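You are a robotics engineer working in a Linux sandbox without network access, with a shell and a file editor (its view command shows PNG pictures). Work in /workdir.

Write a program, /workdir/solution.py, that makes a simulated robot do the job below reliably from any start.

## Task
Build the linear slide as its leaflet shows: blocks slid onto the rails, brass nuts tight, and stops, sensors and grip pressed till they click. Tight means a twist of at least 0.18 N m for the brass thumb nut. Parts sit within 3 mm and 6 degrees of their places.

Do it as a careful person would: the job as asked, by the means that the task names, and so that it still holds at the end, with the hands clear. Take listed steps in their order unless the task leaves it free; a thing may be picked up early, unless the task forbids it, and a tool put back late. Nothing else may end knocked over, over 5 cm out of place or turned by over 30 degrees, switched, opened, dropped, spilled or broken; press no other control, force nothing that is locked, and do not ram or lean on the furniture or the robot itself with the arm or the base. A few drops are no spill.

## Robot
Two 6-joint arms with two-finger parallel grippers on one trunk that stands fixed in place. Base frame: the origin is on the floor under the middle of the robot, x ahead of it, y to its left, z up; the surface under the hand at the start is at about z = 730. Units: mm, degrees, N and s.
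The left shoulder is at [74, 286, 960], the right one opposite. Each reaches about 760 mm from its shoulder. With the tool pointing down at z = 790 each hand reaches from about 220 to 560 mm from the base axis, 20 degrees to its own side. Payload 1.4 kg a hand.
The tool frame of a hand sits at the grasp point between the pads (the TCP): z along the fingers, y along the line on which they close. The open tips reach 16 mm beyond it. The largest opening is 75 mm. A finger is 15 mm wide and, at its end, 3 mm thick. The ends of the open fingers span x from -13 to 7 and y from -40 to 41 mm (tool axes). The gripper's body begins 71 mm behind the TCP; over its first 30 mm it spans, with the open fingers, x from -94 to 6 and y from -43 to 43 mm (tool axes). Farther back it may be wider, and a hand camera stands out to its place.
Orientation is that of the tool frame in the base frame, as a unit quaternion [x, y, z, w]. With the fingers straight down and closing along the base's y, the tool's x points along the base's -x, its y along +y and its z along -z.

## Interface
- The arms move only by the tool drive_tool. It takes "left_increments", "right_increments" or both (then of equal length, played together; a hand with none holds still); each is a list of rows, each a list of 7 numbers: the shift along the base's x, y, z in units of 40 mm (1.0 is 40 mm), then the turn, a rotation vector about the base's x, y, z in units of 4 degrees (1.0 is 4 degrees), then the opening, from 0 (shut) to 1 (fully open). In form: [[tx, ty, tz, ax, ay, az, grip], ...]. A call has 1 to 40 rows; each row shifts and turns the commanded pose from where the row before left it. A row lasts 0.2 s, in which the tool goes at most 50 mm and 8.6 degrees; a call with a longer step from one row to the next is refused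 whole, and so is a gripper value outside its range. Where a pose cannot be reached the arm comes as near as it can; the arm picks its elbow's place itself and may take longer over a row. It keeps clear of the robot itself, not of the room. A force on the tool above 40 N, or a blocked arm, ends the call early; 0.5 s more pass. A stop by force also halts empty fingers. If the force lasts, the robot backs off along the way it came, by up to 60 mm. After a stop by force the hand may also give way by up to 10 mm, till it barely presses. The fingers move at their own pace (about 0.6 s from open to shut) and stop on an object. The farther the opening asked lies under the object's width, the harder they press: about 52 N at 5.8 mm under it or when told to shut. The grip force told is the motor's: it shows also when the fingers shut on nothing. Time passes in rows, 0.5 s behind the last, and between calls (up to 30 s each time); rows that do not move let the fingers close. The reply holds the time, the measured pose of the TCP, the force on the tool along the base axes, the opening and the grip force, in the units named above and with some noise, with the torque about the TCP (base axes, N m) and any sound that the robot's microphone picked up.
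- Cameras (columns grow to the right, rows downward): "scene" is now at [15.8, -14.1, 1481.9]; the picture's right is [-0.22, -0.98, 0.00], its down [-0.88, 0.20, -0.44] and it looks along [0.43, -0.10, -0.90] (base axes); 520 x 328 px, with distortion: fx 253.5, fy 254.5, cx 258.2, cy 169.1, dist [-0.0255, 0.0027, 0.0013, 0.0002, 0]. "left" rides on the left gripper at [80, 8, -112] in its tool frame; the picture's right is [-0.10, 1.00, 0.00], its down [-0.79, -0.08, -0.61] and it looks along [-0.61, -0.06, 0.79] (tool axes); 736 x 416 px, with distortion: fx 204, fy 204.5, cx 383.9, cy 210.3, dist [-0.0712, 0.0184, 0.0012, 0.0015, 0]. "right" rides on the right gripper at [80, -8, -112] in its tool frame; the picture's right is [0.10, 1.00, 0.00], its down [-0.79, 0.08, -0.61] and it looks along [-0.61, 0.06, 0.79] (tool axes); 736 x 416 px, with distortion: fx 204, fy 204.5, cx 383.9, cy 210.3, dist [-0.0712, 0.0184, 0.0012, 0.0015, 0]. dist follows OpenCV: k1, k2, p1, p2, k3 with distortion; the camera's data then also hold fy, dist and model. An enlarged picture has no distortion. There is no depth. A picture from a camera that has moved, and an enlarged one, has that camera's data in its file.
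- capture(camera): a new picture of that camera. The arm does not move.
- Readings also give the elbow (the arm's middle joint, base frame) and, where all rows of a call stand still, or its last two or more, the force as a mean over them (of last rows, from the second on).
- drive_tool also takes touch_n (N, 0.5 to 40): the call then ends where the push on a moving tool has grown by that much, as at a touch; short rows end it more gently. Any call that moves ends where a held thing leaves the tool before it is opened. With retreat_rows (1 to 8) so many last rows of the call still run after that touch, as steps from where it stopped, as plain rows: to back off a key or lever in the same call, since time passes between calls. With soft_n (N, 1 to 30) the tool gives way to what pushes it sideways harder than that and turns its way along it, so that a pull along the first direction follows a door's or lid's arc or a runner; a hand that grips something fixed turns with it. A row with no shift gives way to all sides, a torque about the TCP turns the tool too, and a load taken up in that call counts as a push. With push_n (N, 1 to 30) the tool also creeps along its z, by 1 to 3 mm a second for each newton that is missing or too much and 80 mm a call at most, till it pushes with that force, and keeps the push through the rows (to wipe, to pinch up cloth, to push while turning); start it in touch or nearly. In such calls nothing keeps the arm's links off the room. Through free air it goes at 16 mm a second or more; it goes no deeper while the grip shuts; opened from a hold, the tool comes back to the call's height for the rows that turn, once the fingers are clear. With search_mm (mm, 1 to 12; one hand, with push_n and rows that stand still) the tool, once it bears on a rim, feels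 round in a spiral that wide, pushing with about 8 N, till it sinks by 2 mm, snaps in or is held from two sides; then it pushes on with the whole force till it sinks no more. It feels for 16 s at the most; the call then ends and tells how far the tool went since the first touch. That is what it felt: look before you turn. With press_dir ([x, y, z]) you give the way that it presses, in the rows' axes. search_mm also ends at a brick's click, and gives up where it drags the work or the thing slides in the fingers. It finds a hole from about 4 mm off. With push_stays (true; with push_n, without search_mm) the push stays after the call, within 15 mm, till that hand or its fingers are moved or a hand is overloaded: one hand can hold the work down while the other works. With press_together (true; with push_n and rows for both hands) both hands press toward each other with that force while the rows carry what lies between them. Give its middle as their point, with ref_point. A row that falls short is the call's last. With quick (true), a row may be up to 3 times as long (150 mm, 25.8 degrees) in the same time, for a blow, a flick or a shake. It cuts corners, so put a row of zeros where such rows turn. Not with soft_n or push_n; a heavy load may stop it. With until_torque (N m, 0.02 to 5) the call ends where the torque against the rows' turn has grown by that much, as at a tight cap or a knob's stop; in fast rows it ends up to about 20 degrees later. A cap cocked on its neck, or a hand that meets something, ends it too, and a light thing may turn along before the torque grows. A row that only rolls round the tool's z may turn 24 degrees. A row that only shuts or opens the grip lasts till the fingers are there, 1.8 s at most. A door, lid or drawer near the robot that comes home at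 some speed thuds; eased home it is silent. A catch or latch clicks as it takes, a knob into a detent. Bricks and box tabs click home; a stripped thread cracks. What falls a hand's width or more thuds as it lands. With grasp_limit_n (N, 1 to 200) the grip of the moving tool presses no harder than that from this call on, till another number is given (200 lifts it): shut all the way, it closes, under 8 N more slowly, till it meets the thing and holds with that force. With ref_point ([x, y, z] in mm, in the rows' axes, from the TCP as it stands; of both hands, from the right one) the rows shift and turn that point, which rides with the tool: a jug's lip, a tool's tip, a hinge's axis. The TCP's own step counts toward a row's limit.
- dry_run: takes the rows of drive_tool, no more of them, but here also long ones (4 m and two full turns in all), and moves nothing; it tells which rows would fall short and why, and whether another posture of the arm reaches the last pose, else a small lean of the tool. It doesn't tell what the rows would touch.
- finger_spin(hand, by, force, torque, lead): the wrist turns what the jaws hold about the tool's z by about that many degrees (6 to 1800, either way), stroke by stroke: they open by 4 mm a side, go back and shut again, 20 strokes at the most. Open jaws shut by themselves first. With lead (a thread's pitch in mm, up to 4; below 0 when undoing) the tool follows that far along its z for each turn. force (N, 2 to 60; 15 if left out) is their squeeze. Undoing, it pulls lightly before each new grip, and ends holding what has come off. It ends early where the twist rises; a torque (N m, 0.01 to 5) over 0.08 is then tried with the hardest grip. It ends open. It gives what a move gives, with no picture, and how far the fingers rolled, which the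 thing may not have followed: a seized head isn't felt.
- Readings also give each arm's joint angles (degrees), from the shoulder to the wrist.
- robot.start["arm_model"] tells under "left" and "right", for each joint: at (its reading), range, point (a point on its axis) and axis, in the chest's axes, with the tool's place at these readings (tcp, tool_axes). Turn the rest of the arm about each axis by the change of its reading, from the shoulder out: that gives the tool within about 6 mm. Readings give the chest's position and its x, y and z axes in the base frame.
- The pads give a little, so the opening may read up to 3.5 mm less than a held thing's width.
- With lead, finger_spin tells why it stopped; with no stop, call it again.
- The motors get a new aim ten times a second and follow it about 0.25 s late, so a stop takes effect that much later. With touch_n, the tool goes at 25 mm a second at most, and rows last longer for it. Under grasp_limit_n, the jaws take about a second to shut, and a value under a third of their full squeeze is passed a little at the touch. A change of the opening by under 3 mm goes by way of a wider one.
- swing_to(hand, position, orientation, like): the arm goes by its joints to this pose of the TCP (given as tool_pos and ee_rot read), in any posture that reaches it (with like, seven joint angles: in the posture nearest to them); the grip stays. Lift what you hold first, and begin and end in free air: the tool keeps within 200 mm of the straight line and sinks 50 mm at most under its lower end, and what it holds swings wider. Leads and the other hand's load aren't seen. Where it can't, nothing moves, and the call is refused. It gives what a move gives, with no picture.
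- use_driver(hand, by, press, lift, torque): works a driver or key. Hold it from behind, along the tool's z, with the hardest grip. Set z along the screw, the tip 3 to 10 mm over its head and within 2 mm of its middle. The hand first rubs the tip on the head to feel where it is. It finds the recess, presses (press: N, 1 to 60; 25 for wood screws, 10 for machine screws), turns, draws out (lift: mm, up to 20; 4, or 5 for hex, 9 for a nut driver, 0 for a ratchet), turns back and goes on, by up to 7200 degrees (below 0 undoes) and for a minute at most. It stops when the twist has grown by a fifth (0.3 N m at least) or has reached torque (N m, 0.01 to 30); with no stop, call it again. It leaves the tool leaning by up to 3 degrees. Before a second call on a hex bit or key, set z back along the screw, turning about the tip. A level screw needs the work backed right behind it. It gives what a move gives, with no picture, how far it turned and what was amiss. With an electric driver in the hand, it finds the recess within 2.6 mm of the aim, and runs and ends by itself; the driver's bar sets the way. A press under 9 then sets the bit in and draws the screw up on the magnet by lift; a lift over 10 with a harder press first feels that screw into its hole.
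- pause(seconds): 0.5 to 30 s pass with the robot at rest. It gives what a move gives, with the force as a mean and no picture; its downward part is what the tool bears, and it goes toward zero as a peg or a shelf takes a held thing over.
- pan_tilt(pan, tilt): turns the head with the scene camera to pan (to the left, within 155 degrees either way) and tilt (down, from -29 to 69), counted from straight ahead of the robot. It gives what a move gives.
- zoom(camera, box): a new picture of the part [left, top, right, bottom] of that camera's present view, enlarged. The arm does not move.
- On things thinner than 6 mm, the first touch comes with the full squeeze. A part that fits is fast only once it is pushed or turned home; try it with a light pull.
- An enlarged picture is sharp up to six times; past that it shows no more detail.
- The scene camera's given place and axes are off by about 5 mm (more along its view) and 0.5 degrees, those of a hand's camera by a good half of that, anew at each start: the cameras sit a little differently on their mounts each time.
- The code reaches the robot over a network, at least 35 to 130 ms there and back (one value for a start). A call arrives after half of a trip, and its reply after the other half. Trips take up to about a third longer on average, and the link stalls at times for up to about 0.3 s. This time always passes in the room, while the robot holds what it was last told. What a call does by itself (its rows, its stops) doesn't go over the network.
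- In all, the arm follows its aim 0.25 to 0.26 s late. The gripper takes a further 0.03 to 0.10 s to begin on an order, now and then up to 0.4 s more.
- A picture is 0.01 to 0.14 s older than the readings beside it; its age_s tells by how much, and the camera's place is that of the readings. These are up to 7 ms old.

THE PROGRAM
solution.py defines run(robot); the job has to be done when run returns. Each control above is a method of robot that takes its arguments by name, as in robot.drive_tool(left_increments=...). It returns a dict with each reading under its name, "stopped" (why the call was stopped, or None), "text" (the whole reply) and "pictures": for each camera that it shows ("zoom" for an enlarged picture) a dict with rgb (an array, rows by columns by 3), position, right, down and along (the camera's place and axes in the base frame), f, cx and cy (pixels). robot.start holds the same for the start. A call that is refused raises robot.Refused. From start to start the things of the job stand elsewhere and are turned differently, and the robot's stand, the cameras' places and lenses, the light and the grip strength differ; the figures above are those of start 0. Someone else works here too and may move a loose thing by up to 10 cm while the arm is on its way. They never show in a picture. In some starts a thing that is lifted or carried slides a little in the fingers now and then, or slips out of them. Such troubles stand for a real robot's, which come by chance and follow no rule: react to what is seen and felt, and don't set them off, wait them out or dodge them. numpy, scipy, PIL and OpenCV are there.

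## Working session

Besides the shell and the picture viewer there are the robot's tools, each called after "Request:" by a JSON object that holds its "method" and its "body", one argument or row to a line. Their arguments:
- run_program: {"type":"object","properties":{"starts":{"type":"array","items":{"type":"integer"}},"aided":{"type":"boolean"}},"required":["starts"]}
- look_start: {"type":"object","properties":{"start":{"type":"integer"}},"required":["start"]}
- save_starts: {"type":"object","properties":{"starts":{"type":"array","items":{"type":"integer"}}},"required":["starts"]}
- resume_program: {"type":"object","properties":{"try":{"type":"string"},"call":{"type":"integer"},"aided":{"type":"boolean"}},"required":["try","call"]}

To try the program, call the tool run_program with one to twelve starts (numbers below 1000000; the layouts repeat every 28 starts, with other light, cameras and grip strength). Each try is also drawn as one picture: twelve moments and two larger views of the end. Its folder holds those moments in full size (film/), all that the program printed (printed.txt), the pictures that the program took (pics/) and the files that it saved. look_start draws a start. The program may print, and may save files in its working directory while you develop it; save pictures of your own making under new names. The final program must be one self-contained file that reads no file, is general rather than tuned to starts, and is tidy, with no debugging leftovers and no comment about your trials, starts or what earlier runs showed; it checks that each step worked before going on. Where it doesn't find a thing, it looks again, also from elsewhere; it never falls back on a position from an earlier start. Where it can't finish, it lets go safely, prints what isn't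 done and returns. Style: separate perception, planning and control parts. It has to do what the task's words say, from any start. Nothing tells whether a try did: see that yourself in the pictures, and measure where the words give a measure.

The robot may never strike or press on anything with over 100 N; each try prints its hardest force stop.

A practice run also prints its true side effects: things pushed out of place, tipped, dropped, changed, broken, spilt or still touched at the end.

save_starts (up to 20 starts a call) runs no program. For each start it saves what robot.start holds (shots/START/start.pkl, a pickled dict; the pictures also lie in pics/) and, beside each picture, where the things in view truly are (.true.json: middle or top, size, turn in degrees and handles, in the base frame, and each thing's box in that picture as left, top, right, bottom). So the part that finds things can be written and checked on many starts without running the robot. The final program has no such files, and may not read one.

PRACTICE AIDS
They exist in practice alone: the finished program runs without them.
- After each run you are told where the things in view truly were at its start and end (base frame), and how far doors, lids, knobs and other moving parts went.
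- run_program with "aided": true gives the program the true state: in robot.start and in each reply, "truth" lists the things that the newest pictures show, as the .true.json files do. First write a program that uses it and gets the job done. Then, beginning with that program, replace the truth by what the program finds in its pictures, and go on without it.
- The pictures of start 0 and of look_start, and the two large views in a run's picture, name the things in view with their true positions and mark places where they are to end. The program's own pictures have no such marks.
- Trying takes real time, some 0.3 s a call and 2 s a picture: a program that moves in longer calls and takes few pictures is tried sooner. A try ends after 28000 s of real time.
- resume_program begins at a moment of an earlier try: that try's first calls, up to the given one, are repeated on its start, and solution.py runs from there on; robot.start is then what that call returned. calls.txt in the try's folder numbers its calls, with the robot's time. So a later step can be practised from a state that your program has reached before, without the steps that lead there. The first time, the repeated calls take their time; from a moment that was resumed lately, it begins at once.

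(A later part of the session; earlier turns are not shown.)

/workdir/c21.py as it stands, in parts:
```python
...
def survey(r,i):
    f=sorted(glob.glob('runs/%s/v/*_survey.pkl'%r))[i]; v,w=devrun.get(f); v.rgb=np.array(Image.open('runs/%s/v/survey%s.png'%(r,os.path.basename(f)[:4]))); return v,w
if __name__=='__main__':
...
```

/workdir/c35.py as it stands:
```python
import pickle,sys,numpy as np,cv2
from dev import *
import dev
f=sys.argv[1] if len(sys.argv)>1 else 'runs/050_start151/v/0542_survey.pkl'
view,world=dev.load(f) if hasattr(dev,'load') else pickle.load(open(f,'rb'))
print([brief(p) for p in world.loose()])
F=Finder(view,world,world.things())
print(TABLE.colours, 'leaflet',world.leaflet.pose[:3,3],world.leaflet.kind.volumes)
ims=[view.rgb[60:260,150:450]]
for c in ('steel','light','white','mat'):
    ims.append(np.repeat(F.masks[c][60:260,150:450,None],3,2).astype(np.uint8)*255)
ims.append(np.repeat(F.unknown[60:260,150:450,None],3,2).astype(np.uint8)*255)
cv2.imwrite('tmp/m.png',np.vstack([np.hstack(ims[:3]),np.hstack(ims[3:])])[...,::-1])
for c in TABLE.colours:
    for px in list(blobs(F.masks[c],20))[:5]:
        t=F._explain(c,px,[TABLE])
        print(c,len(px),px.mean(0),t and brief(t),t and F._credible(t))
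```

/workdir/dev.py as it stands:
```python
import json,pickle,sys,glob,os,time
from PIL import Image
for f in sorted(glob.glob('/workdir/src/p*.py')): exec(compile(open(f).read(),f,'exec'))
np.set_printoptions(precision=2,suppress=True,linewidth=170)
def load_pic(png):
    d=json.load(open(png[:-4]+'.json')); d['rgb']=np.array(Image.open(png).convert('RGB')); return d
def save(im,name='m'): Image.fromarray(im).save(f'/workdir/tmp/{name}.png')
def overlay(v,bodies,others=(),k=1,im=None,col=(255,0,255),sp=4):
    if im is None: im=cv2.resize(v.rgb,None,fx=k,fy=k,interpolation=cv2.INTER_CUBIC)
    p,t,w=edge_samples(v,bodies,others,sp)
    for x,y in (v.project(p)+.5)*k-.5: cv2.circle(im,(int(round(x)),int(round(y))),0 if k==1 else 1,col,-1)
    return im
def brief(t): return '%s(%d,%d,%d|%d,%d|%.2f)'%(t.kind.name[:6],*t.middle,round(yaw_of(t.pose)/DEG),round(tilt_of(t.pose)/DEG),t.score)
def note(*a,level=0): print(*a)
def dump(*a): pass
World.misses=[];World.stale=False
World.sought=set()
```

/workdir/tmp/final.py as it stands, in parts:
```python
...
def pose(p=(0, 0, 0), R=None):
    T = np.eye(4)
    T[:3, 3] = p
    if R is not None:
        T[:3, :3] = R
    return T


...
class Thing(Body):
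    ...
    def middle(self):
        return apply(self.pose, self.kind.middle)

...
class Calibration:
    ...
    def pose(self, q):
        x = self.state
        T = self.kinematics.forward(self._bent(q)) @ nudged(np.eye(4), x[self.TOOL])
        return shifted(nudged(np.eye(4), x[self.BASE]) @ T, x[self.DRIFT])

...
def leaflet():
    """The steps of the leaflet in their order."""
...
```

View /workdir/tmp/m.png

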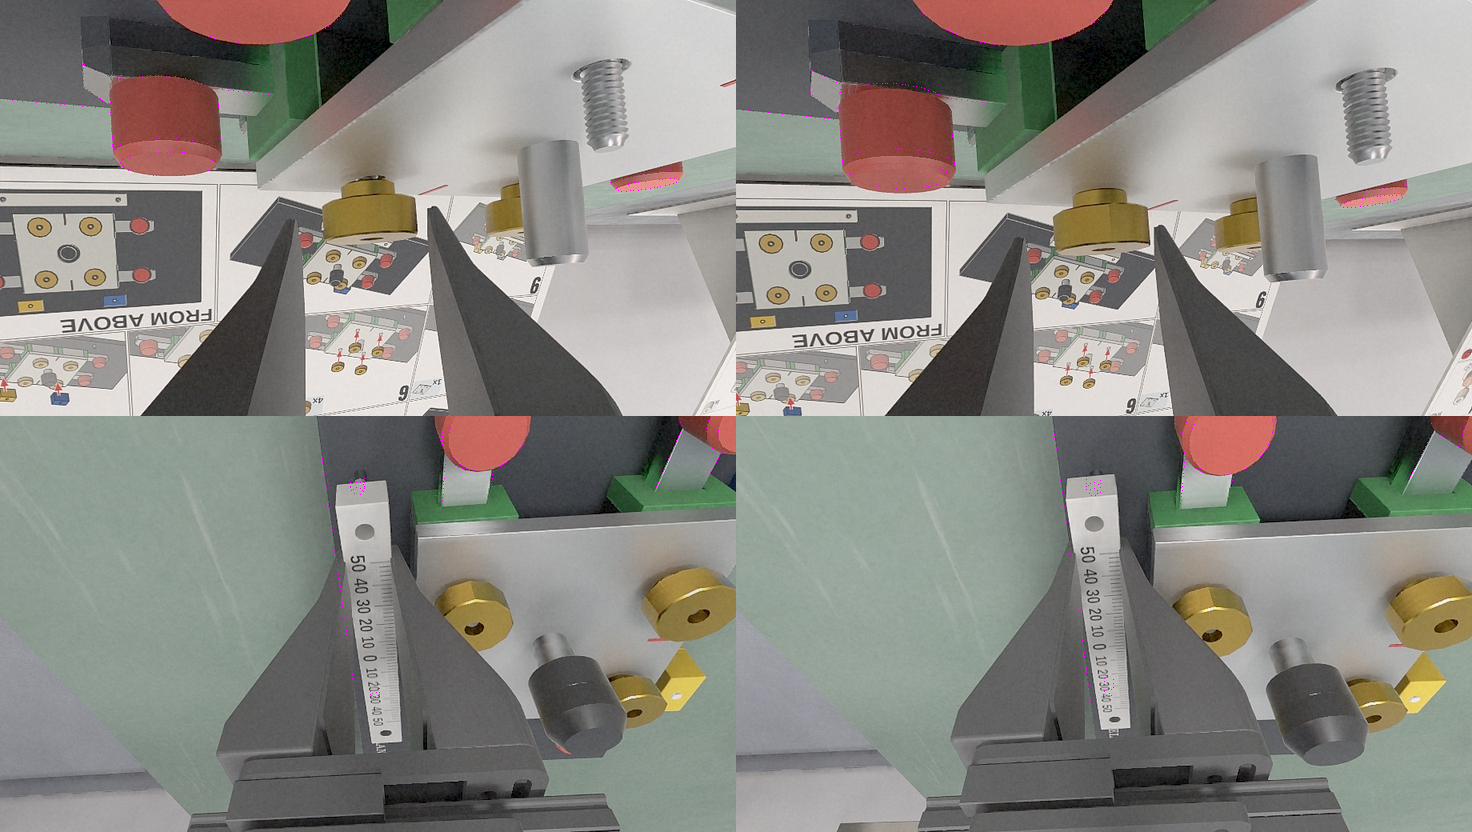

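```bash
cd /workdir && grep -n "def get" -B12 -A14 devrun.py | head -70; sed -i "s/^view,world=.*/import devrun; view,world=devrun.get(f,None)/" c35.py && ./P c35.py
```

```text
24-def fmt(a): return ' '.join('%.2f'%x if isinstance(x,float) else str(x) for x in a)
25-def statics():
26-    d={}
27-    for k in (dev.ROBOT,dev.BED,dev.HOLDER,*dev.PART_KINDS):
28-        d['k'+k.name]=k; d['s'+k.name]=k.shape
29-        for i,h in enumerate(k.holds): d['h%s%d'%(k.name,i)]=h
30-    return d
31-def put(obj,path):
32-    ids={id(v):k for k,v in statics().items()}
33-    class P(pickle.Pickler):
34-        def persistent_id(s,o): return 'robot' if isinstance(o,Tap) else ids.get(id(o))
35-    with open(path,'wb') as f: P(f).dump(obj)
36:def get(path,robot=None):
37-    d=statics(); d['robot']=robot
38-    class U(pickle.Unpickler):
39-        def persistent_load(s,k): return d[k]
40-    return U(open(path,'rb')).load()
41-def go(robot,main,n0=0):
42-    tap=Tap(robot,n0); log=open('log.txt','w'); t0=time.time(); os.makedirs('v',exist_ok=True)
43-    fails=[]
44-    def note(*a,level=0):
45-        if a[0]=='TROUBLE' and ('could not find' in str(a[1]) or 'no way' in str(a[1])): fails.append(1)
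46-        if len(fails)>3: fails.clear(); raise RuntimeError('hopeless')
47-        log.write('%d|%d %.0f %s\n'%(level,tap.n,tap.t,fmt(a))); log.flush()
48-    def dump(tag,*a):
49-        if tag=='state': put(a[0],'v/state%04d.pkl'%tap.n); return
50-        view=a[0]; keep=view._slopes,view.rgb; view._slopes={}
['scale (345,534,736|171,0|0.76)', 'yellow(625,356,742|72,0|0.87)', 'nut(490,-153,737|0,0|0.90)', 'nut(284,-36,737|0,0|0.89)', 'nut(335,3,737|0,0|0.89)', 'nut(294,-147,737|0,0|0.87)', 'blue s(514,355,742|70,0|0.92)', 'grip(323,387,743|0,0|0.95)']Traceback (most recent call last):
  File "/workdir/c35.py", line 7, in <module>
    F=Finder(view,world,world.things())
  File "/workdir/src/p4_find.py", line 315, in __init__
    self.view, self.world, self.masks = view, world, colour_masks(view)
                                                     ~~~~~~~~~~~~^^^^^^
  File "/workdir/src/p4_find.py", line 178, in colour_masks
    image = cv2.GaussianBlur(view.rgb.astype(np.float32), (0, 0), 0.8) + 2
                             ^^^^^^^^^^^^^^^
AttributeError: 'NoneType' object has no attribute 'astype'
```

View /workdir/tmp/m.png

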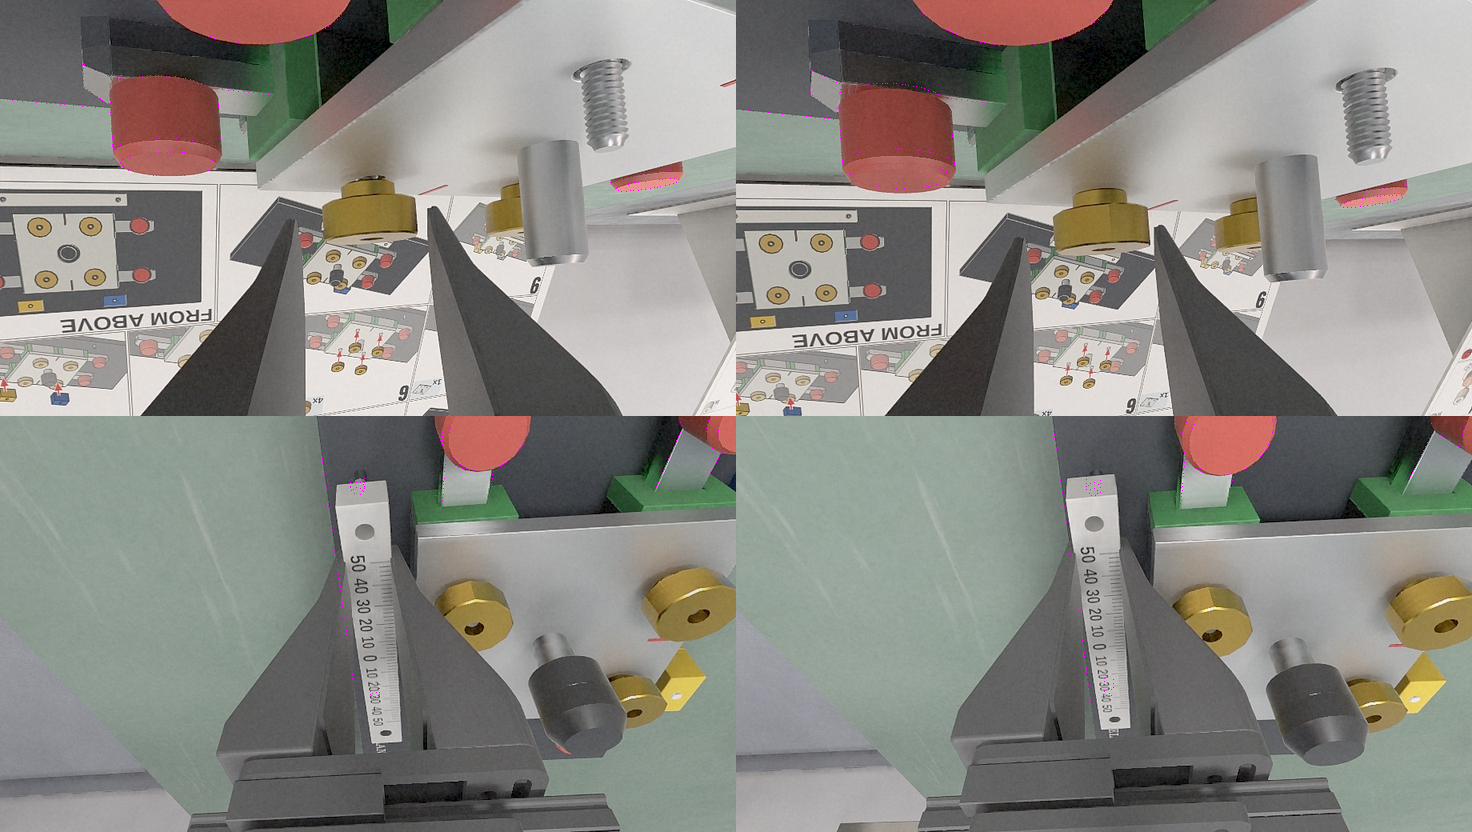

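```bash
cd /workdir && sed -i "s/^print(\[brief(p) for p in world.loose()\])/view.rgb=np.array(Image.open(f[:-15]+'survey'+f[-15:-11]+'.png').convert('RGB'))/" c35.py && ./P c35.py
```

```text
['light', 'steel'] leaflet [668.74 129.18 730.  ] [array([  0.  , 100.  ,  45.  , 217.35, 100.  ,  45.  ,   0.  ]), array([  0.  , 110.  , 190.  , 217.35,  90.  , 100.  ,   0.  ])]
light 15152 [57.48 85.36] None None
light 2814 [ 64.17 254.41] None None
light 1515 [273.03 161.8 ] None None
light 501 [159.34  57.61] None None
light 54 [ 49.67 122.2 ] None None
steel 1593 [273.22 161.97] None None
steel 310 [169.11 272.83] None None
steel 270 [639.34 311.51] None None
steel 52 [491.  198.5] None None
steel 49 [577.37 198.49] None None
```

View /workdir/tmp/m.png

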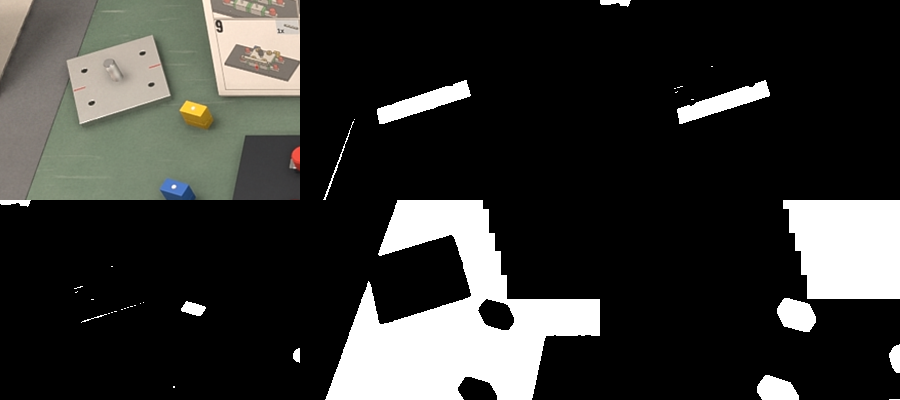

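```bash
cd /workdir && cat > c36.py <<'E'
import glob,numpy as np,cv2,devrun
from dev import *
fs=sorted(f for r in ('044','047','048','050') for d in glob.glob(f'runs/{r}_start*') for f in sorted(glob.glob(d+'/v/*_survey.pkl'))[:1])
tiles=[]
for f in sorted(fs,key=lambda f:int(f.split('start')[1].split('/')[0])%28):
    view,w=devrun.get(f,None); s=int(f.split('start')[1].split('/')[0])
    o=w.outline[:,0]; r=cv2.minAreaRect(o); b=cv2.boxPoints(r)
    print(s%28,s,'x %.0f..%.0f y %.0f..%.0f'%(o[:,0].min(),o[:,0].max(),o[:,1].min(),o[:,1].max()),'fill %.2f'%(cv2.contourArea(o)/r[1][0]/r[1][1]),'ang %.1f'%r[2],'size %.0f %.0f'%tuple(sorted(r[1])),'leaf %.0f'%w.leaflet.pose[0,3],'bed %.0f %.0f'%tuple(w.bed.middle[:2]))
    im=np.full((130,160,3),255,np.uint8); P=lambda p:np.round(np.c_[80-p[:,1]/8,125-p[:,0]/8]).astype(np.int32)
    cv2.polylines(im,[P(b)],True,(255,0,0));cv2.polylines(im,[P(o)],True,(0,120,0)); cv2.putText(im,str(s),(60,70),0,.5,(0,0,0)); tiles.append(im)
while len(tiles)%8: tiles.append(tiles[0]*0)
save(np.vstack([np.hstack(tiles[i:i+8]) for i in range(0,len(tiles),8)]))
E
./P c36.py
```

```text
0 84 x 121..834 y -416..396 fill 0.98 ang 90.0 size 713 811 leaf 589 bed 405 -14
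0 140 x 121..833 y -427..385 fill 0.99 ang 0.1 size 712 812 leaf 590 bed 405 -23
1 85 x 119..835 y -379..432 fill 1.00 ang 0.0 size 716 812 leaf 592 bed 405 24
1 141 x 120..837 y -381..432 fill 0.99 ang 0.2 size 715 813 leaf 595 bed 405 23
2 86 x 121..882 y -426..386 fill 0.99 ang 0.1 size 762 811 leaf 658 bed 455 -22
2 142 x 119..884 y -425..387 fill 0.99 ang 89.8 size 763 812 leaf 658 bed 455 -22
3 59 x 218..916 y -342..469 fill 0.99 ang 0.2 size 699 809 leaf 650 bed 491 65
3 87 x 224..929 y -333..480 fill 1.00 ang 0.4 size 702 810 leaf 657 bed 499 72
3 143 x 243..946 y -317..496 fill 1.00 ang 0.2 size 702 812 leaf 674 bed 516 88
4 60 x 115..869 y -266..536 fill 0.99 ang 0.6 size 752 801 leaf 648 bed 456 135
4 88 x 121..881 y -279..533 fill 1.00 ang 0.1 size 759 812 leaf 646 bed 455 125
4 144 x 119..884 y -276..538 fill 0.99 ang 0.1 size 765 813 leaf 647 bed 455 129
5 61 x 125..839 y -388..423 fill 0.98 ang 0.4 size 713 811 leaf 610 bed 410 22
5 61 x 121..835 y -383..428 fill 1.00 ang 0.2 size 713 811 leaf 605 bed 405 21
5 89 x 122..835 y -371..440 fill 0.99 ang 0.0 size 713 810 leaf 604 bed 404 33
5 145 x 122..834 y -375..436 fill 0.99 ang 89.9 size 711 811 leaf 604 bed 405 28
6 62 x 285..995 y -327..491 fill 1.00 ang 0.0 size 710 818 leaf 750 bed 558 79
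6 90 x 281..996 y -327..485 fill 0.99 ang 89.5 size 709 811 leaf 754 bed 560 77
6 174 x 280..989 y -323..490 fill 0.99 ang 0.4 size 707 811 leaf 750 bed 558 81
7 63 x 132..913 y -489..334 fill 0.99 ang 0.1 size 780 823 leaf 618 bed 480 -89
8 64 x 122..848 y -482..340 fill 0.99 ang 0.5 size 722 821 leaf 573 bed 406 -73
8 92 x 122..834 y -471..339 fill 1.00 ang 90.0 size 712 811 leaf 573 bed 405 -68
8 148 x 121..837 y -470..342 fill 0.99 ang 89.9 size 715 812 leaf 572 bed 405 -66
9 65 x 121..889 y -424..394 fill 0.99 ang 0.1 size 769 817 leaf 631 bed 454 -18
9 93 x 122..885 y -419..391 fill 0.99 ang 89.8 size 761 810 leaf 629 bed 454 -17
9 149 x 121..884 y -423..388 fill 0.99 ang 0.1 size 763 811 leaf 632 bed 455 -20
10 66 x 115..837 y -390..429 fill 1.00 ang 0.5 size 717 817 leaf 597 bed 401 20
10 150 x 120..832 y -380..430 fill 1.00 ang 0.1 size 711 810 leaf 602 bed 405 22
11 67 x 231..935 y -287..526 fill 0.99 ang 89.8 size 705 812 leaf 663 bed 504 120
11 151 x 235..940 y -276..536 fill 0.82 ang 0.1 size 705 813 leaf 669 bed 510 128
12 68 x 230..943 y -278..537 fill 0.99 ang 89.6 size 709 815 leaf 697 bed 504 126
12 152 x 226..934 y -274..540 fill 0.99 ang 0.2 size 705 813 leaf 694 bed 501 131
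13 69 x 118..825 y -462..336 fill 0.99 ang 89.6 size 703 798 leaf 597 bed 405 -67
14 70 x 239..952 y -384..433 fill 0.99 ang 0.0 size 712 817 leaf 710 bed 512 23
15 71 x 115..841 y -436..389 fill 0.99 ang 89.9 size 724 824 leaf 555 bed 397 -25
16 72 x 127..838 y -378..431 fill 0.99 ang 0.2 size 710 808 leaf 607 bed 412 25
17 73 x 226..918 y -421..377 fill 0.99 ang 89.8 size 689 799 leaf 707 bed 503 -27
18 74 x 236..946 y -380..438 fill 1.00 ang 89.9 size 708 818 leaf 710 bed 510 28
19 75 x 235..942 y -435..388 fill 0.99 ang 0.1 size 707 822 leaf 699 bed 505 -26
20 76 x 138..865 y -326..493 fill 0.98 ang 89.7 size 724 821 leaf 589 bed 420 79
20 76 x 124..837 y -324..488 fill 0.99 ang 89.9 size 713 812 leaf 574 bed 405 80
21 77 x 116..877 y -331..487 fill 0.99 ang 0.1 size 761 817 leaf 646 bed 450 79
22 78 x 110..869 y -278..532 fill 0.99 ang 89.9 size 759 810 leaf 642 bed 446 125
23 79 x 121..849 y -436..388 fill 0.99 ang 89.7 size 726 825 leaf 529 bed 403 -25
24 80 x 132..903 y -312..503 fill 0.99 ang 0.2 size 770 814 leaf 595 bed 468 91
25 81 x 236..934 y -269..541 fill 0.96 ang 0.4 size 695 810 leaf 683 bed 511 134
26 82 x 119..892 y -429..386 fill 0.99 ang 89.8 size 770 815 leaf 617 bed 488 -5
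27 83 x 113..838 y -279..533 fill 0.99 ang 0.4 size 720 813 leaf 601 bed 405 126
```

View /workdir/tmp/m.png

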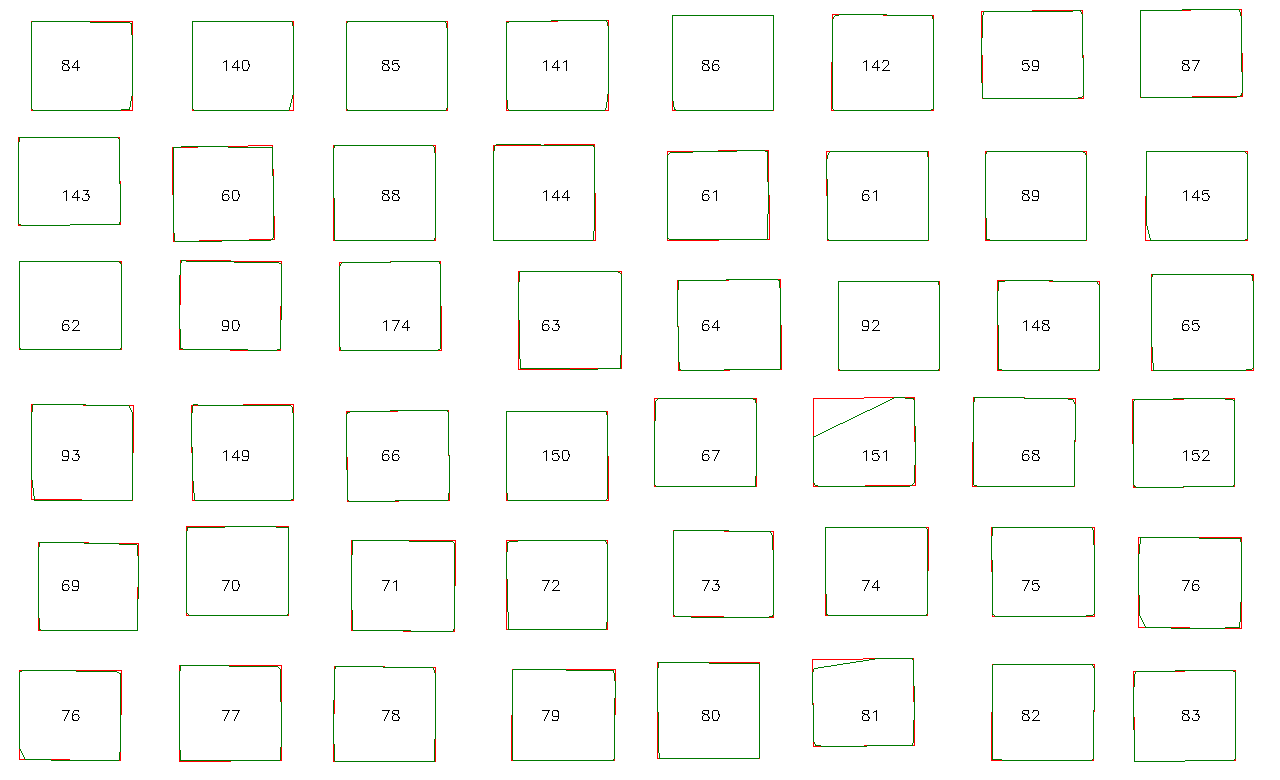

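```bash
cd /workdir && for d in runs/050_*; do echo "== $d"; grep -E "TROUBLE|BEDMOVE|HEARD (thud|crack|pop)|STOP|RAKE" $d/log.txt | cut -c1-170; done; cat tmp/b.py | head -40
```

```text
== runs/050_start140
0|53 84 RAKE rail(205,17,737|88,0|0.97) [34.97 -1.33  0.  ]
0|412 585 TROUBLE the stop lies otherwise than it seemed
0|470 672 RAKE stop(214,-248,741|18,90|0.89) [52.16 17.44  0.  ]
0|486 704 TROUBLE the stop lies otherwise than it seemed
0|487 707 RAKE stop(247,-217,742|-65,90|0.89) [27.28 12.49  0.  ]
== runs/050_start141
0|60 88 RAKE rail(179,196,737|87,0|0.95) [54.94 -2.65  0.  ]
== runs/050_start142
0|85 117 TROUBLE the block is not where it was seen
== runs/050_start143
0|182 240 STOPPED the block has slid in the fingers [ 0.03  0.2  -0.01  0.05 -0.02  0.02]
0|182 240 TROUBLE the block has slid in the fingers
0|211 290 TROUBLE the block slipped out of the fingers
0|762 1117 TROUBLE the nut slipped out of the fingers
0|769 1133 TROUBLE the nut lies otherwise than it seemed
0|770 1141 RAKE nut(520,-2,758|15,94|0.73) [-21.33 -21.1    0.  ]
0|773 1156 TROUBLE the nut lies otherwise than it seemed
== runs/050_start144
0|857 1462 TROUBLE the nut does not go in
0|962 1637 TROUBLE the nut does not go in
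0|1079 1811 TROUBLE the nut does not go in
0|1183 1965 TROUBLE the nut does not go in
== runs/050_start145
0|39 66 TROUBLE the rail slipped out of the fingers
0|56 106 TROUBLE the rail lies otherwise than it seemed
0|481 665 TROUBLE the stop lies otherwise than it seemed
0|598 831 TROUBLE the nut slipped out of the fingers
0|600 832 STOPPED stopped in row 1 (right hand): the held thing left the tool; the commanded pose is now the measured one [-0.14 -8.73 -3.92 12.71 -0.01 -0.  ]
0|946 1624 TROUBLE the nut slipped out of the fingers
0|948 1626 RAKE nut(202,-321,740|93,41|0.74) [29.96  1.5   0.  ]
0|961 1651 TROUBLE the nut lies otherwise than it seemed
== runs/050_start148
== runs/050_start149
== runs/050_start150
0|70 95 TROUBLE the rail slipped out of the fingers
0|110 153 TROUBLE the block slipped out of the fingers
== runs/050_start151
0|34 64 TROUBLE the rail slipped out of the fingers
0|590 834 TROUBLE could not find a table
0|653 968 TROUBLE could not find a table
0|716 1089 TROUBLE could not find a table
    note("TROUBLE", trouble)  # dev
== runs/050_start152
0|30 55 TROUBLE the rail is not where it was seen
0|117 176 STOPPED stopped in row 6 (left hand): the arm was blocked; the commanded pose is now the measured one [-0.06 -1.17 -0.19 -0.42  0.12 -0.01]
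0|119 179 STOPPED stopped in row 5 (left hand): the arm was blocked; the commanded pose is now the measured one [ 0.   -1.12 -0.01 -0.56  0.12  0.  ]
0|121 182 STOPPED stopped in row 4 (left hand): the arm was blocked; the commanded pose is now the measured one [-0.01 -1.13  0.03 -0.43  0.13  0.01]
0|121 182 TROUBLE stopped in row 4 (left hand): the arm was blocked; the commanded pose is now the measured one
0|123 185 STOPPED stopped in row 5 (left hand): the arm was blocked; the commanded pose is now the measured one [-0.02 -1.53  0.89 -1.26  0.09  0.02]
0|240 356 TROUBLE the block did not go where it was pushed
0|288 423 TROUBLE the block does not run onto its rail
0|1012 1688 STOPPED stopped in row 3 (left hand): the arm was blocked; the commanded pose is now the measured one [-0.2  -0.43  0.09 -0.33 -0.18  0.26]
0|1014 1690 STOPPED stopped in row 3 (left hand): the arm was blocked; the commanded pose is now the measured one [ 0.03 -0.53  0.15 -0.37 -0.04 -0.15]
== runs/050_start174
0|183 225 TROUBLE the block does not run onto its rail
0|750 1039 TROUBLE the nut is not where it was seen
0|1139 1764 TROUBLE the nut does not go in
0|1257 1923 TROUBLE the nut does not go in
from dev import *
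import devrun
fs=sorted(glob.glob('runs/044_start62/v/state*')); f=[f for f in fs if int(f[-8:-4])>700][0]
job=devrun.get(f); w=job.world; pl=job.hands.planner
nut=w.fitted(NUT); nut=min(nut,key=lambda n:n.middle[1]); print(nut.pose[:3,3]); low=nut.pose.copy()
for up in (5.3,0):
    nut.pose=raised(low,up); arm,tool,sweep=pl.stroke(nut); print(arm.hand,-math.asin(tool[2,0])/DEG,heading_of(tool)/DEG,sweep/DEG)
    for dz in (0,up):
        tools=np.array([raised(turned(tool,-UP*a,nut.middle),-dz) for a in np.linspace(0,sweep,22)])
        for t in w.things(nut):
            g=t.gaps(tools,gripper_balls(36))
            if g.min()<7: print(dz,t.kind.name,g.round(1))
```

```bash
cd /workdir && ./L 050_start144 760 870 | cut -c1-170 | grep -v -E "RESYNC|measure block|see bed|see table" | head -150
```

```text
761 1306 held nut 0.96 106 [-0.37 -0.0 0.5] [-0.0 -0.1 0.0]
761 1306 offer [-3.21 -1.85 -1.4] [-0.1 -0.3 -0.2] across 3.44
762 1307 offer [-3.29 -1.97 -2.2] [-0.1 -0.3 -0.2] across 3.48
763 1308 offer [-1.65 -1.03 -1.6] [0.1 -0.8 -0.0] across 1.74
764 1310 offer [-0.39 0.97 -1.4] [0.7 -1.1 -0.0] across 0.65
765 1311 offer [-1.68 1.55 -3.7] [0.8 -0.8 -0.0] across 0.74
766 1312 offer [-1.05 1.13 -3.3] [0.7 -0.9 -0.0] across 0.42
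767 1312 held nut 0.95 109 [-0.16 -0.0 0.2] [-0.0 -0.2 0.]
767 1312 offer [-1.26 1.42 -3.3] [0.7 -0.8 -0.0] across 0.65
770 1321 sunk [2.04 -3.57 3.9] 0
771 1323 force 6 [-0.4, -1.1, 9.0] [0.15 3.23 0.9 0.2 0.8 0.0] [421.4 97.6 798.7]
772 1324 sunk [2.82 -4.08 4.5] 2
773 1328 force 6 [-2.7, 0.3, 9.5] [0.1 3.07 0.95 0.0 0.7 0.1] [421.5 97.6 798.5]
775 1328 held nut 0.94 106 [0.15 0.0 -0.1] [-0.0 -0.0 0.0]
775 1328 in [2.39 -5.24 5.2] [2.3 -0.3 -179.4]
779 1337 held nut 0.94 113 [-0.16 -0.0 0.2] [0.0 0.0 -0.0]
781 1339 held nut 0.93 108 [0.01 0. 0.0] [0.0 0.0 -0.0]
781 1339 offer [-2.67 0.06 -3.6] [0.0 -0.0 -0.2] across 1.51
782 1340 offer [-2.08 0.25 -3.8] [0.1 -0.2 -0.0] across 0.90
783 1341 offer [-1.42 0.38 -3.8] [0.1 -0.4 -0.0] across 0.50
786 1350 sunk [1.86 -2.25 4.0] 0
787 1352 force 6 [-2.3, 0.4, 7.1] [0.17 3.04 0.8 0.3 0.7 0.1] [421.1 99.4 798.4]
788 1353 sunk [2.72 -2.78 4.4] 2
789 1357 force 6 [-0.9, 0.9, 6.9] [0.1 2.97 0.84 0.2 0.8 0.0] [421.3 99.1 798.6]
791 1358 held nut 0.95 106 [0.15 0.0 -0.2] [-0.0 -0.2 0.0]
791 1358 in [2.15 -4.05 5.1] [2.1 -1.7 -179.6]
795 1366 held nut 0.95 113 [-0.01 -0.0 0.0] [0.0 0.2 -0.0]
797 1368 held nut 0.94 106 [-0.13 -0.0 0.2] [-0. 0.0 0.]
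797 1368 offer [-0.78 -0.39 -3.8] [-0.1 -0.4 -0.2] across 1.44
798 1369 offer [-2.63 1.26 -4.1] [0.2 -0.1 0.0] across 1.13
799 1370 offer [-2.38 1.08 -4.1] [0.2 -0.1 0.0] across 0.83
800 1372 offer [-1.35 1.3 -4.02] [0.3 -0.4 0.0] across 0.40
801 1372 held nut 0.95 104 [-0.02 -0.0 0.0] [0.0 -0.0 -0.0]
801 1372 offer [-1.42 1.77 -3.7] [0.3 -0.3 0.0] across 0.90
802 1373 offer [-0.9 0.89 -3.85] [0.1 -0.4 0.0] across 0.55
805 1382 sunk [2.19 -1.68 4.1] 0
806 1383 force 6 [-1.2, -0.3, 7.1] [0.1 2.9 0.92 0.38 0.8 0.1] [421.8 100.0 798.6]
807 1384 sunk [3.21 -1.99 4.4] 2
808 1388 force 6 [-0.7, -0.5, 7.5] [0.12 2.83 0.8 0.2 0.9 0.0] [421.9 99.9 798.8]
810 1389 held nut 0.94 104 [0.17 0.0 -0.2] [-0.0 -0.1 0.0]
810 1389 in [2.97 -3.1 5.1] [2.22 -1.3 -179.7]
814 1398 held nut 0.95 108 [-0.06 -0.0 0.1] [0.0 0.1 -0.0]
816 1400 held nut 0.95 105 [-0.04 -0.0 0.0] [0.0 -0.0 -0.0]
816 1400 offer [-2.23 0.59 -5.3] [0.1 -0.1 -0.2] across 0.67
817 1401 offer [-4.3 2.07 -5.65] [0.5 0.2 -0.0] across 2.34
818 1402 offer [-3.22 1.98 -5.6] [0.5 -0.0 -0.1] across 1.32
819 1404 offer [-3.08 1.62 -5.5] [0.4 -0.0 -0.0] across 1.09
820 1405 offer [-1.37 0.74 -5.5] [0.3 -0.4 -0.1] across 0.89
821 1406 offer [-3.56 1.88 -5.5] [0.5 0.0 0.0] across 1.63
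822 1407 offer [-3.19 1.8 -5.54] [0.5 -0.0 0.0] across 1.25
823 1408 offer [-2.37 1.11 -5.5] [0.3 -0.2 0.0] across 0.35
824 1408 held nut 0.95 105 [0.04 0.0 -0.0] [0.0 0.0 -0.]
824 1408 offer [-2.18 1.56 -5.3] [0.4 -0.2 0.1] across 0.38
827 1417 sunk [2.34 -1.85 4.0] 0
828 1419 force 6 [-0.4, -1.0, 6.8] [0.1 2.78 1.02 0.2 0.8 0.1] [421.7 99.7 798.7]
829 1420 sunk [3.17 -2.25 4.4] 2
830 1424 force 6 [-2.2, 0.4, 8.0] [0.03 2.71 0.8 0.3 0.9 0.0] [421.7 99.7 798.6]
832 1425 held nut 0.93 103 [0.22 0.0 -0.3] [-0.0 -0.3 0.]
832 1425 in [2.83 -3.23 5.1] [2.4 -1.2 -179.8]
836 1433 held nut 0.93 110 [-0.03 -0.0 0.0] [0.0 0.3 -0.0]
838 1435 held nut 0.94 105 [-0.04 -0.0 0.0] [0.0 -0.0 -0.0]
838 1435 offer [-2.61 0.25 -5.6] [0. 0.0 0.0] across 1.16
839 1436 offer [-2.39 0.44 -5.8] [0.0 0.0 0.1] across 0.92
840 1437 offer [-2.8 0.89 -5.89] [0.2 0.1 -0.2] across 0.76
841 1438 offer [-2.18 2.16 -5.6] [0.5 -0.1 0.1] across 0.87
842 1440 offer [-2.07 1.69 -5.7] [0.4 -0.1 0.0] across 0.39
843 1440 held nut 0.93 106 [-0.06 -0.0 0.1] [0.0 0.0 -0.0]
843 1440 offer [-2.25 2.25 -5.4] [0.5 -0.0 0.1] across 1.02
844 1441 offer [-2.28 1.96 -5.5] [0.5 -0.0 0.0] across 0.73
845 1442 offer [-2.95 0.52 -5.6] [0.0 0.1 0.0] across 1.15
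846 1443 offer [-1.5 0.23 -5.69] [0.0 -0.1 0.0] across 1.24
847 1444 offer [-2.54 0.86 -5.7] [0.2 0.0 0.0] across 0.61
848 1444 held nut 0.94 106 [-0.04 -0. 0.0] [-0.0 0.0 0.0]
848 1444 offer [-2.29 0.49 -5.6] [0.2 -0.1 0.0] across 0.82
851 1454 sunk [2.78 -1.36 4.0] 0
852 1455 force 6 [-2.8, 1.7, 8.0] [0.17 2.83 0.8 0.3 0.8 0.1] [421.8 100.5 798.6]
853 1456 sunk [3.45 -1.76 4.4] 2
854 1460 force 6 [-2.2, -0.1, 7.1] [0.03 2.7 0.84 0.3 0.9 0.1] [422.0 100.2 798.6]
856 1461 held nut 0.95 103 [0.18 -0.0 -0.2] [0.0 -0.2 -0.0]
856 1461 in [3.07 -2.85 5.0] [1.9 -1.4 -179.8]
857 1462 TROUBLE the nut does not go in
861 1469 held nut 0.96 112 [0.04 0.0 -0.0] [0.0 -0.0 -0.]
862 1469 held nut 0.92 36 [0.19 -0.0 0.3] [0.0 0.1 -0.0]
864 1472 down [0.59 1.72 0.8]
867 1475 search left ['nut(279,-190,737|0,0|0.87)']
867 1475 SITE nut [28.2 -36. 51.6]
867 1475 LEG nut(279,-190,737|0,0|0.87) left site cost 0.9 hold [0. 0. 11.5] y head -60 60 lean 20 20 [418.53 102.23 781.6]
```

```bash
cd /workdir && sed -n 1,262p src/p8_skills.py
```

```text
# ---------------------------------------------------------------------------------------------------
# Control: handling parts
# ---------------------------------------------------------------------------------------------------

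NUT_OPENING = 36.0
# This much of a nut's way down is left to be turned by feel.
LAST_TURN = 130 * DEG


def skew_of(offs):
    """The turn about the upright that squares a carriage whose blocks stand so far off their places."""
    return np.mean(offs[1] - offs[0]) / (2 * RAIL_Y)


class Hands:
    """The skills of the two arms. One arm works at a time while the other is parked."""

    def __init__(self, robot, world, eyes, ears):
        self.world, self.eyes, self.ears = world, eyes, ears
        self.arms = [Arm(robot, hand, ears) for hand in HANDS]
        self.planner, self.working = Planner(world, self.arms), self.arms[0]

    def park(self, arm):
        goal = pose((200, arm.side * 550, 1000), tool_rotation(arm.side * 30 * DEG))
        if apart(arm.pose, goal) > 60:
            arm.follow(self.planner.route(arm, goal, arm.width), pace=45, free=False)

    def travel(self, arm, goal, opening=None):
        if arm is not self.working:
            self.park(self.working)
            self.working = arm
            arm.aim_anew()
        if opening is not None and arm.trunk_gaps(goal[None], arm.width)[0] < 40:
            arm.set_fingers(opening)
        arm.follow(self.planner.route(arm, goal, opening or 0), pace=28 if arm.held else 42, opening=opening)
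        arm.aim_anew()

    def lift_off(self, arm, part):
        arm.glide(raised(arm.pose, max(part.top + 12 - apply(arm.pose, TIP)[2], 12)), free=False)

    def pick(self, leg):
        arm, part = leg.arm, leg.part
        part.pose = leg.start
        opening = self.planner.opening(arm, part.pose @ leg.grasp, leg.hold.width, part)
        rise = part.top - apply(part.pose @ leg.grasp, TIP)[2] + 6
        self.travel(arm, raised(part.pose @ leg.grasp, rise + 24), opening)
        for height, across, level in ((rise, 1.8, 4), (0, 1.0, 1.5)):
            blind = height == 0 and self.eyes.screened(arm, part)
            if not (blind or self.eyes.spot(arm, part)) or apart(part.pose, leg.start) > 12:
                raise Lost(part, "is not where it was seen")
            arm.settle(arm.skirting(raised(part.pose @ leg.grasp, height), astride=True), across, level)
        if not self.eyes.screened(arm, part) and self.eyes.spot(arm, part):
            arm.settle(arm.skirting(part.pose @ leg.grasp, astride=True), 1.0, 1.8)
        arm.set_fingers(0)
        note(" closed", arm.width, leg.hold.width)  # dev
        if not max(leg.hold.width - (20 if leg.hold.rough else 5), 1.5) < arm.width < leg.hold.width + 2.5:
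            arm.set_fingers(opening)
            self.lift_off(arm, part)
            raise Lost(part, "was not caught between the fingers")
        planned = inv(leg.grasp)
        offset = twist_between(pose(PINCH), inv(arm.pose) @ part.pose @ leg.grasp @ pose(PINCH))
        arm.held, arm.in_hand = part, motion_about(PINCH, offset * (1, 0, 1, 0, 1, 0)) @ planned
        arm.taken_from = part.pose
        self.world.misses.clear()
        if part.kind is BLOCK and any(part.distance(apply(rail.pose, rail.shape.corners)).min() < 0
                                      for rail in self.world.fitted(RAIL)):
            x = self.world.along(part)
            arm.glide(shifted(arm.pose, self.world.bed.pose[:3, 0] * (math.copysign(ENTRY_X + 6, x) - x)), free=False)
        elif self.world.ground(part.middle) == MAT_Z and self.planner.way_out(part).any():
            note("WAYOUT", self.planner.way_out(part))  # dev
            arm.glide(shifted(arm.pose, self.planner.way_out(part) + UP), pace=6.0, free=False)
        arm.glide(raised(arm.pose, 28), free=False)

    def let_go(self, arm):
        part, arm.held = arm.held, None
        arm.set_fingers(self.planner.opening(arm, arm.pose, arm.width + 1, part))
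        if abs(arm.pose[2, 1]) > 0.6:
            arm.glide(shifted(arm.pose, -DRAW_OUT * unit(arm.pose[:3, 2] * (1, 1, 0))), pace=6.0, free=False)
        self.lift_off(arm, part)

    def offer(self, arm, mouth, bearings, fine=True):
        """Holds the part just over the pose that mouth() gives, so that it will sink right onto it."""
        part = arm.held

        def over(height):
            way = arm.sinking_way(arm.in_hand[:3, 3])
            return shifted(mouth(), way * height / way[2]) @ inv(arm.in_hand)

        def look():
            view = self.eyes.look(arm, mouth()[:3, 3], 90 + part.kind.size * 0.6)
            if not (bearings(arm, view) & self.eyes.see_held(arm, view)):
                view = self.eyes.look(arm)
                bearings(arm, view)
                self.eyes.see_held(arm, view)

        high = raised(mouth() @ inv(arm.in_hand), 20)
        if apart(arm.pose, high) < 25 and norm(twist_between(arm.pose, high)[3:]) < 20 * DEG:
            arm.glide(high, free=False)
        else:
            self.travel(arm, high)
        look()
        arm.glide(over(6))
        if not fine:
            return
        look()
        reach, looked = part.kind.size * 0.3 * bool(part.kind.folds), 0
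        for attempt in range(18):
            at = arm.in_hand[:3, 3]
            way, miss = arm.sinking_way(at), twist_between(part.pose, mouth())
            height, across = -miss[2], norm(miss[:3] - way * miss[2] / way[2])
            note(" offer", miss[:3], miss[3:] / DEG, "across %.2f" % across)  # dev
            if across > 6 or norm(miss[3:5]) * max(part.kind.size, 80) > 4.5:
                arm.glide(over(8), free=False)
            elif not 1.5 < height < 9:
                arm.trim(arm.shoulder_step(height - 4.5))
            elif across + abs(miss[5]) * reach > 0.45 + reach / 200 + attempt / 25:
                arm.trim(arm.wrist_step(miss, at, way, reach > 0))
            elif attempt > looked + 2:
                looked = attempt + 1
                look()
            else:
                break

    def set_down(self, arm, at, fine=False):
        """Puts the held part down on the level ground under a pose."""
        part = arm.held
        at = raised(at, self.world.ground(at[:3, 3]) - apply(at, part.shape.corners)[:, 2].min())
        self.offer(arm, lambda: at, self.eyes.see_slide, fine)
        arm.dip(part.pose[2, 3] - at[2, 3] + 2)
        note(" down", twist_between(at, part.pose)[:3])  # dev
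        self.let_go(arm)
        part.pose = settled(part, self.world)

    def insert(self, arm, seat, depth, bearings):
        """Lowers the held part by depth onto its pins or into its hole; seat() gives the pose in which it ends."""
        part, allowance = arm.held, np.zeros(3)

        def left():
            return part.pose[2, 3] - seat()[2, 3]

        def look():
            view = self.eyes.look(arm, part.pose[:3, 3], 90 + part.kind.size * 0.6)
            bearings(arm, view)
            self.eyes.see_held(arm, view)
            return twist_between(seat(), part.pose)

        for _ in range(5):
            self.offer(arm, lambda: shifted(seat(), depth * UP + allowance), bearings)
            self.ears.await_click()
            arm.dip(left() - depth + 5)
            if left() > depth - 1.5:
                arm.dip(8)
            if left() > depth - 1.5:
                # The part stands on the rim, which tells its distance along the line of sight.
                landing, sight = look()[:3], (part.pose - arm.pose @ arm.mount)[:3, 3]
                landing -= sight * np.clip(landing[2] - depth, 0, 0.7) / sight[2]
                allowance[:2] = np.clip(allowance[:2] - 0.6 * np.clip(landing[:2], -2, 2), -1.5, 1.5)
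                note(" landed", landing, allowance)  # dev
            for aside in ((0, 0), (0, 0), (-1.6, 0), (0, 1.3), (0, -1.3), (1.6, 0)):
                if left() < depth - 1.5:
                    break
                note(" rub", twist_between(raised(seat(), depth), part.pose)[:3] @ rot_z(heading_of(arm.pose)), aside)  # dev
                miss = twist_between(part.pose, shifted(seat(), rot_z(heading_of(arm.pose))[:, :2] @ aside))
                arm.trim(arm.wrist_step(miss, arm.in_hand[:3, 3], UP, bool(part.kind.folds)), loaded=True)
            if 0 < left() < depth - 1.5:
                arm.glide(raised(arm.pose, -left() - 1), pace=6.0, free=False)
            if part.kind is NUT:
                self.turn(arm, part, arm.pose, 0, required(self.planner.stroke(part, arm), "start the nut")[2], 3)
            for wiggle in (0, 2):
                note(" sunk", twist_between(seat(), part.pose)[:3], wiggle)  # dev
                if self.ears.clicked or not 2 < left() < depth - 1.5:
                    break
                arm.press(6, wiggle * DEG)
            miss = look()
            note(" in", miss[:3], miss[3:] / DEG)  # dev
            sunk = -4 < miss[2] < max(depth - 5, depth / 2)
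            if self.ears.clicked or (sunk and norm(miss[:2]) < 4.5 and tilt_of(part.pose) < 0.15):
                return
            arm.glide(raised(arm.pose, depth - miss[2] + 10), free=False)
        raise Lost(part, "does not go in")

    def stop_over(self, leg):
        """Leaves the held part where a leg ends that does not lead to its site."""
        if leg.role != "holder":
            self.set_down(leg.arm, leg.end)
            return
        holder = self.world.holder
        hole = inv(holder.pose) @ leg.end
        self.insert(leg.arm, lambda: holder.pose @ hole, PIN_LENGTH, self.eyes.see_holder)
        self.let_go(leg.arm)
        leg.part.pose = holder.pose @ hole

    def click(self, arm):
        """Presses harder and harder until a click is heard."""
        for force in (10, 15, 20):
            if not self.ears.clicked:
                arm.press(force)
                note(" pressed", force, self.ears.clicked, apply(arm.pose, PINCH))  # dev

    def press_home(self, part, height):
        """Presses with the shut fingertips on a part that stands too high; tells whether it clicked."""
        top = np.r_[part.middle[:2], part.top + height]
        arm, tool = required(self.planner.toucher(top + 3 * UP, part), f"press on the {part.kind.name}")
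        self.travel(arm, raised(tool, 18), 0)
        self.eyes.see_slide(arm, self.eyes.look(arm, top, 140))
        arm.settle(tool, 1.5, 2.5)
        self.ears.await_click()
        arm.dip(apply(arm.pose, TIP)[2] - top[2] + 1)
        self.click(arm)
        self.lift_off(arm, part)
        return self.ears.clicked

    def push(self, push, see, fine=False):
        """Pushes a part along with the fingertips; see(arm) looks where it is."""
        arm, part, tip = push.arm, push.part, apply(push.tool, TIP)
        behind, goal, way = inv(part.pose) @ push.tool, part.middle + push.shift, unit(push.shift)
        self.travel(arm, raised(push.tool, part.top + 15 - tip[2]), push.opening)
        for height, across, level in ((part.shoulder + 5 - tip[2], 2, 4), (0, 1.5, 1.5)):
            if not (see(arm) or part.fitted):
                raise Lost(part, "is not where it was seen")
            arm.settle(raised(part.pose @ behind, height), across, level)

        def gap():
            """How far the fingers are from the part along the way; below 0 if they would be in it."""
            steps = np.arange(-100, 40, 0.5)
            level = raised(arm.pose, (part.pose @ behind - arm.pose)[2] @ (*TIP, 1))
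            touch = part.gaps(np.array([shifted(level, way * step) for step in steps]), gripper_balls(round(arm.width)))
            return steps[np.argmax(touch < max(touch.min(), 0) + 0.01)]

        arm.shove(part.pose @ behind, way * (max(gap(), 0) + (goal - part.middle) @ way))
        part.pose = shifted(part.pose, -way * min(gap(), 0))
        note(" pushed", goal - part.middle, "tip z", apply(arm.pose, TIP)[2] - part.pose[2, 3])  # dev
        for _ in range(12 if fine else 0):
            by = (goal - part.middle) @ way if see(arm) else 0
            if not 0.5 < by < 20:
                break
            by, before = by * 0.85, apply(arm.pose, TIP)
            arm.trim(arm.wrist_step(np.r_[way * by, 0, 0, 0], TIP, UP, False), loaded=True)
            part.pose = shifted(part.pose, way * max((apply(arm.pose, TIP) - before) @ way, 0))
        arm.glide(shifted(arm.pose, 6 * UP - 6 * way), free=False)
        self.lift_off(arm, part)
        if not (see(arm) or part.fitted):
            raise Lost(part, "did not go where it was pushed")

    def hover(self, point):
        """Brings the tips of an open hand to a point, to look from there; gives the arm."""
        arm, tool = required(self.planner.toucher(point, None, FULL_OPENING), "get a view from above")
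        self.travel(arm, tool, FULL_OPENING)
        return arm

    def inspect_blocks(self):
        """Sees where all the blocks stand, from where the hand hides none of them."""
        middle = self.world.bed.middle
        arm = self.hover(middle + 120 * UP)
        for span in (220, 170):
            self.eyes.see_runners(arm, self.eyes.look(arm, middle + 30 * UP, span))
        note(" blocks", [round(self.world.along(b), 1) for b in self.world.fitted(BLOCK)])  # dev

    def reach_carriage(self, arm, tool, opening):
        """Brings a hand down to a pose on the carriage; gives that pose as it turns out to be."""
```

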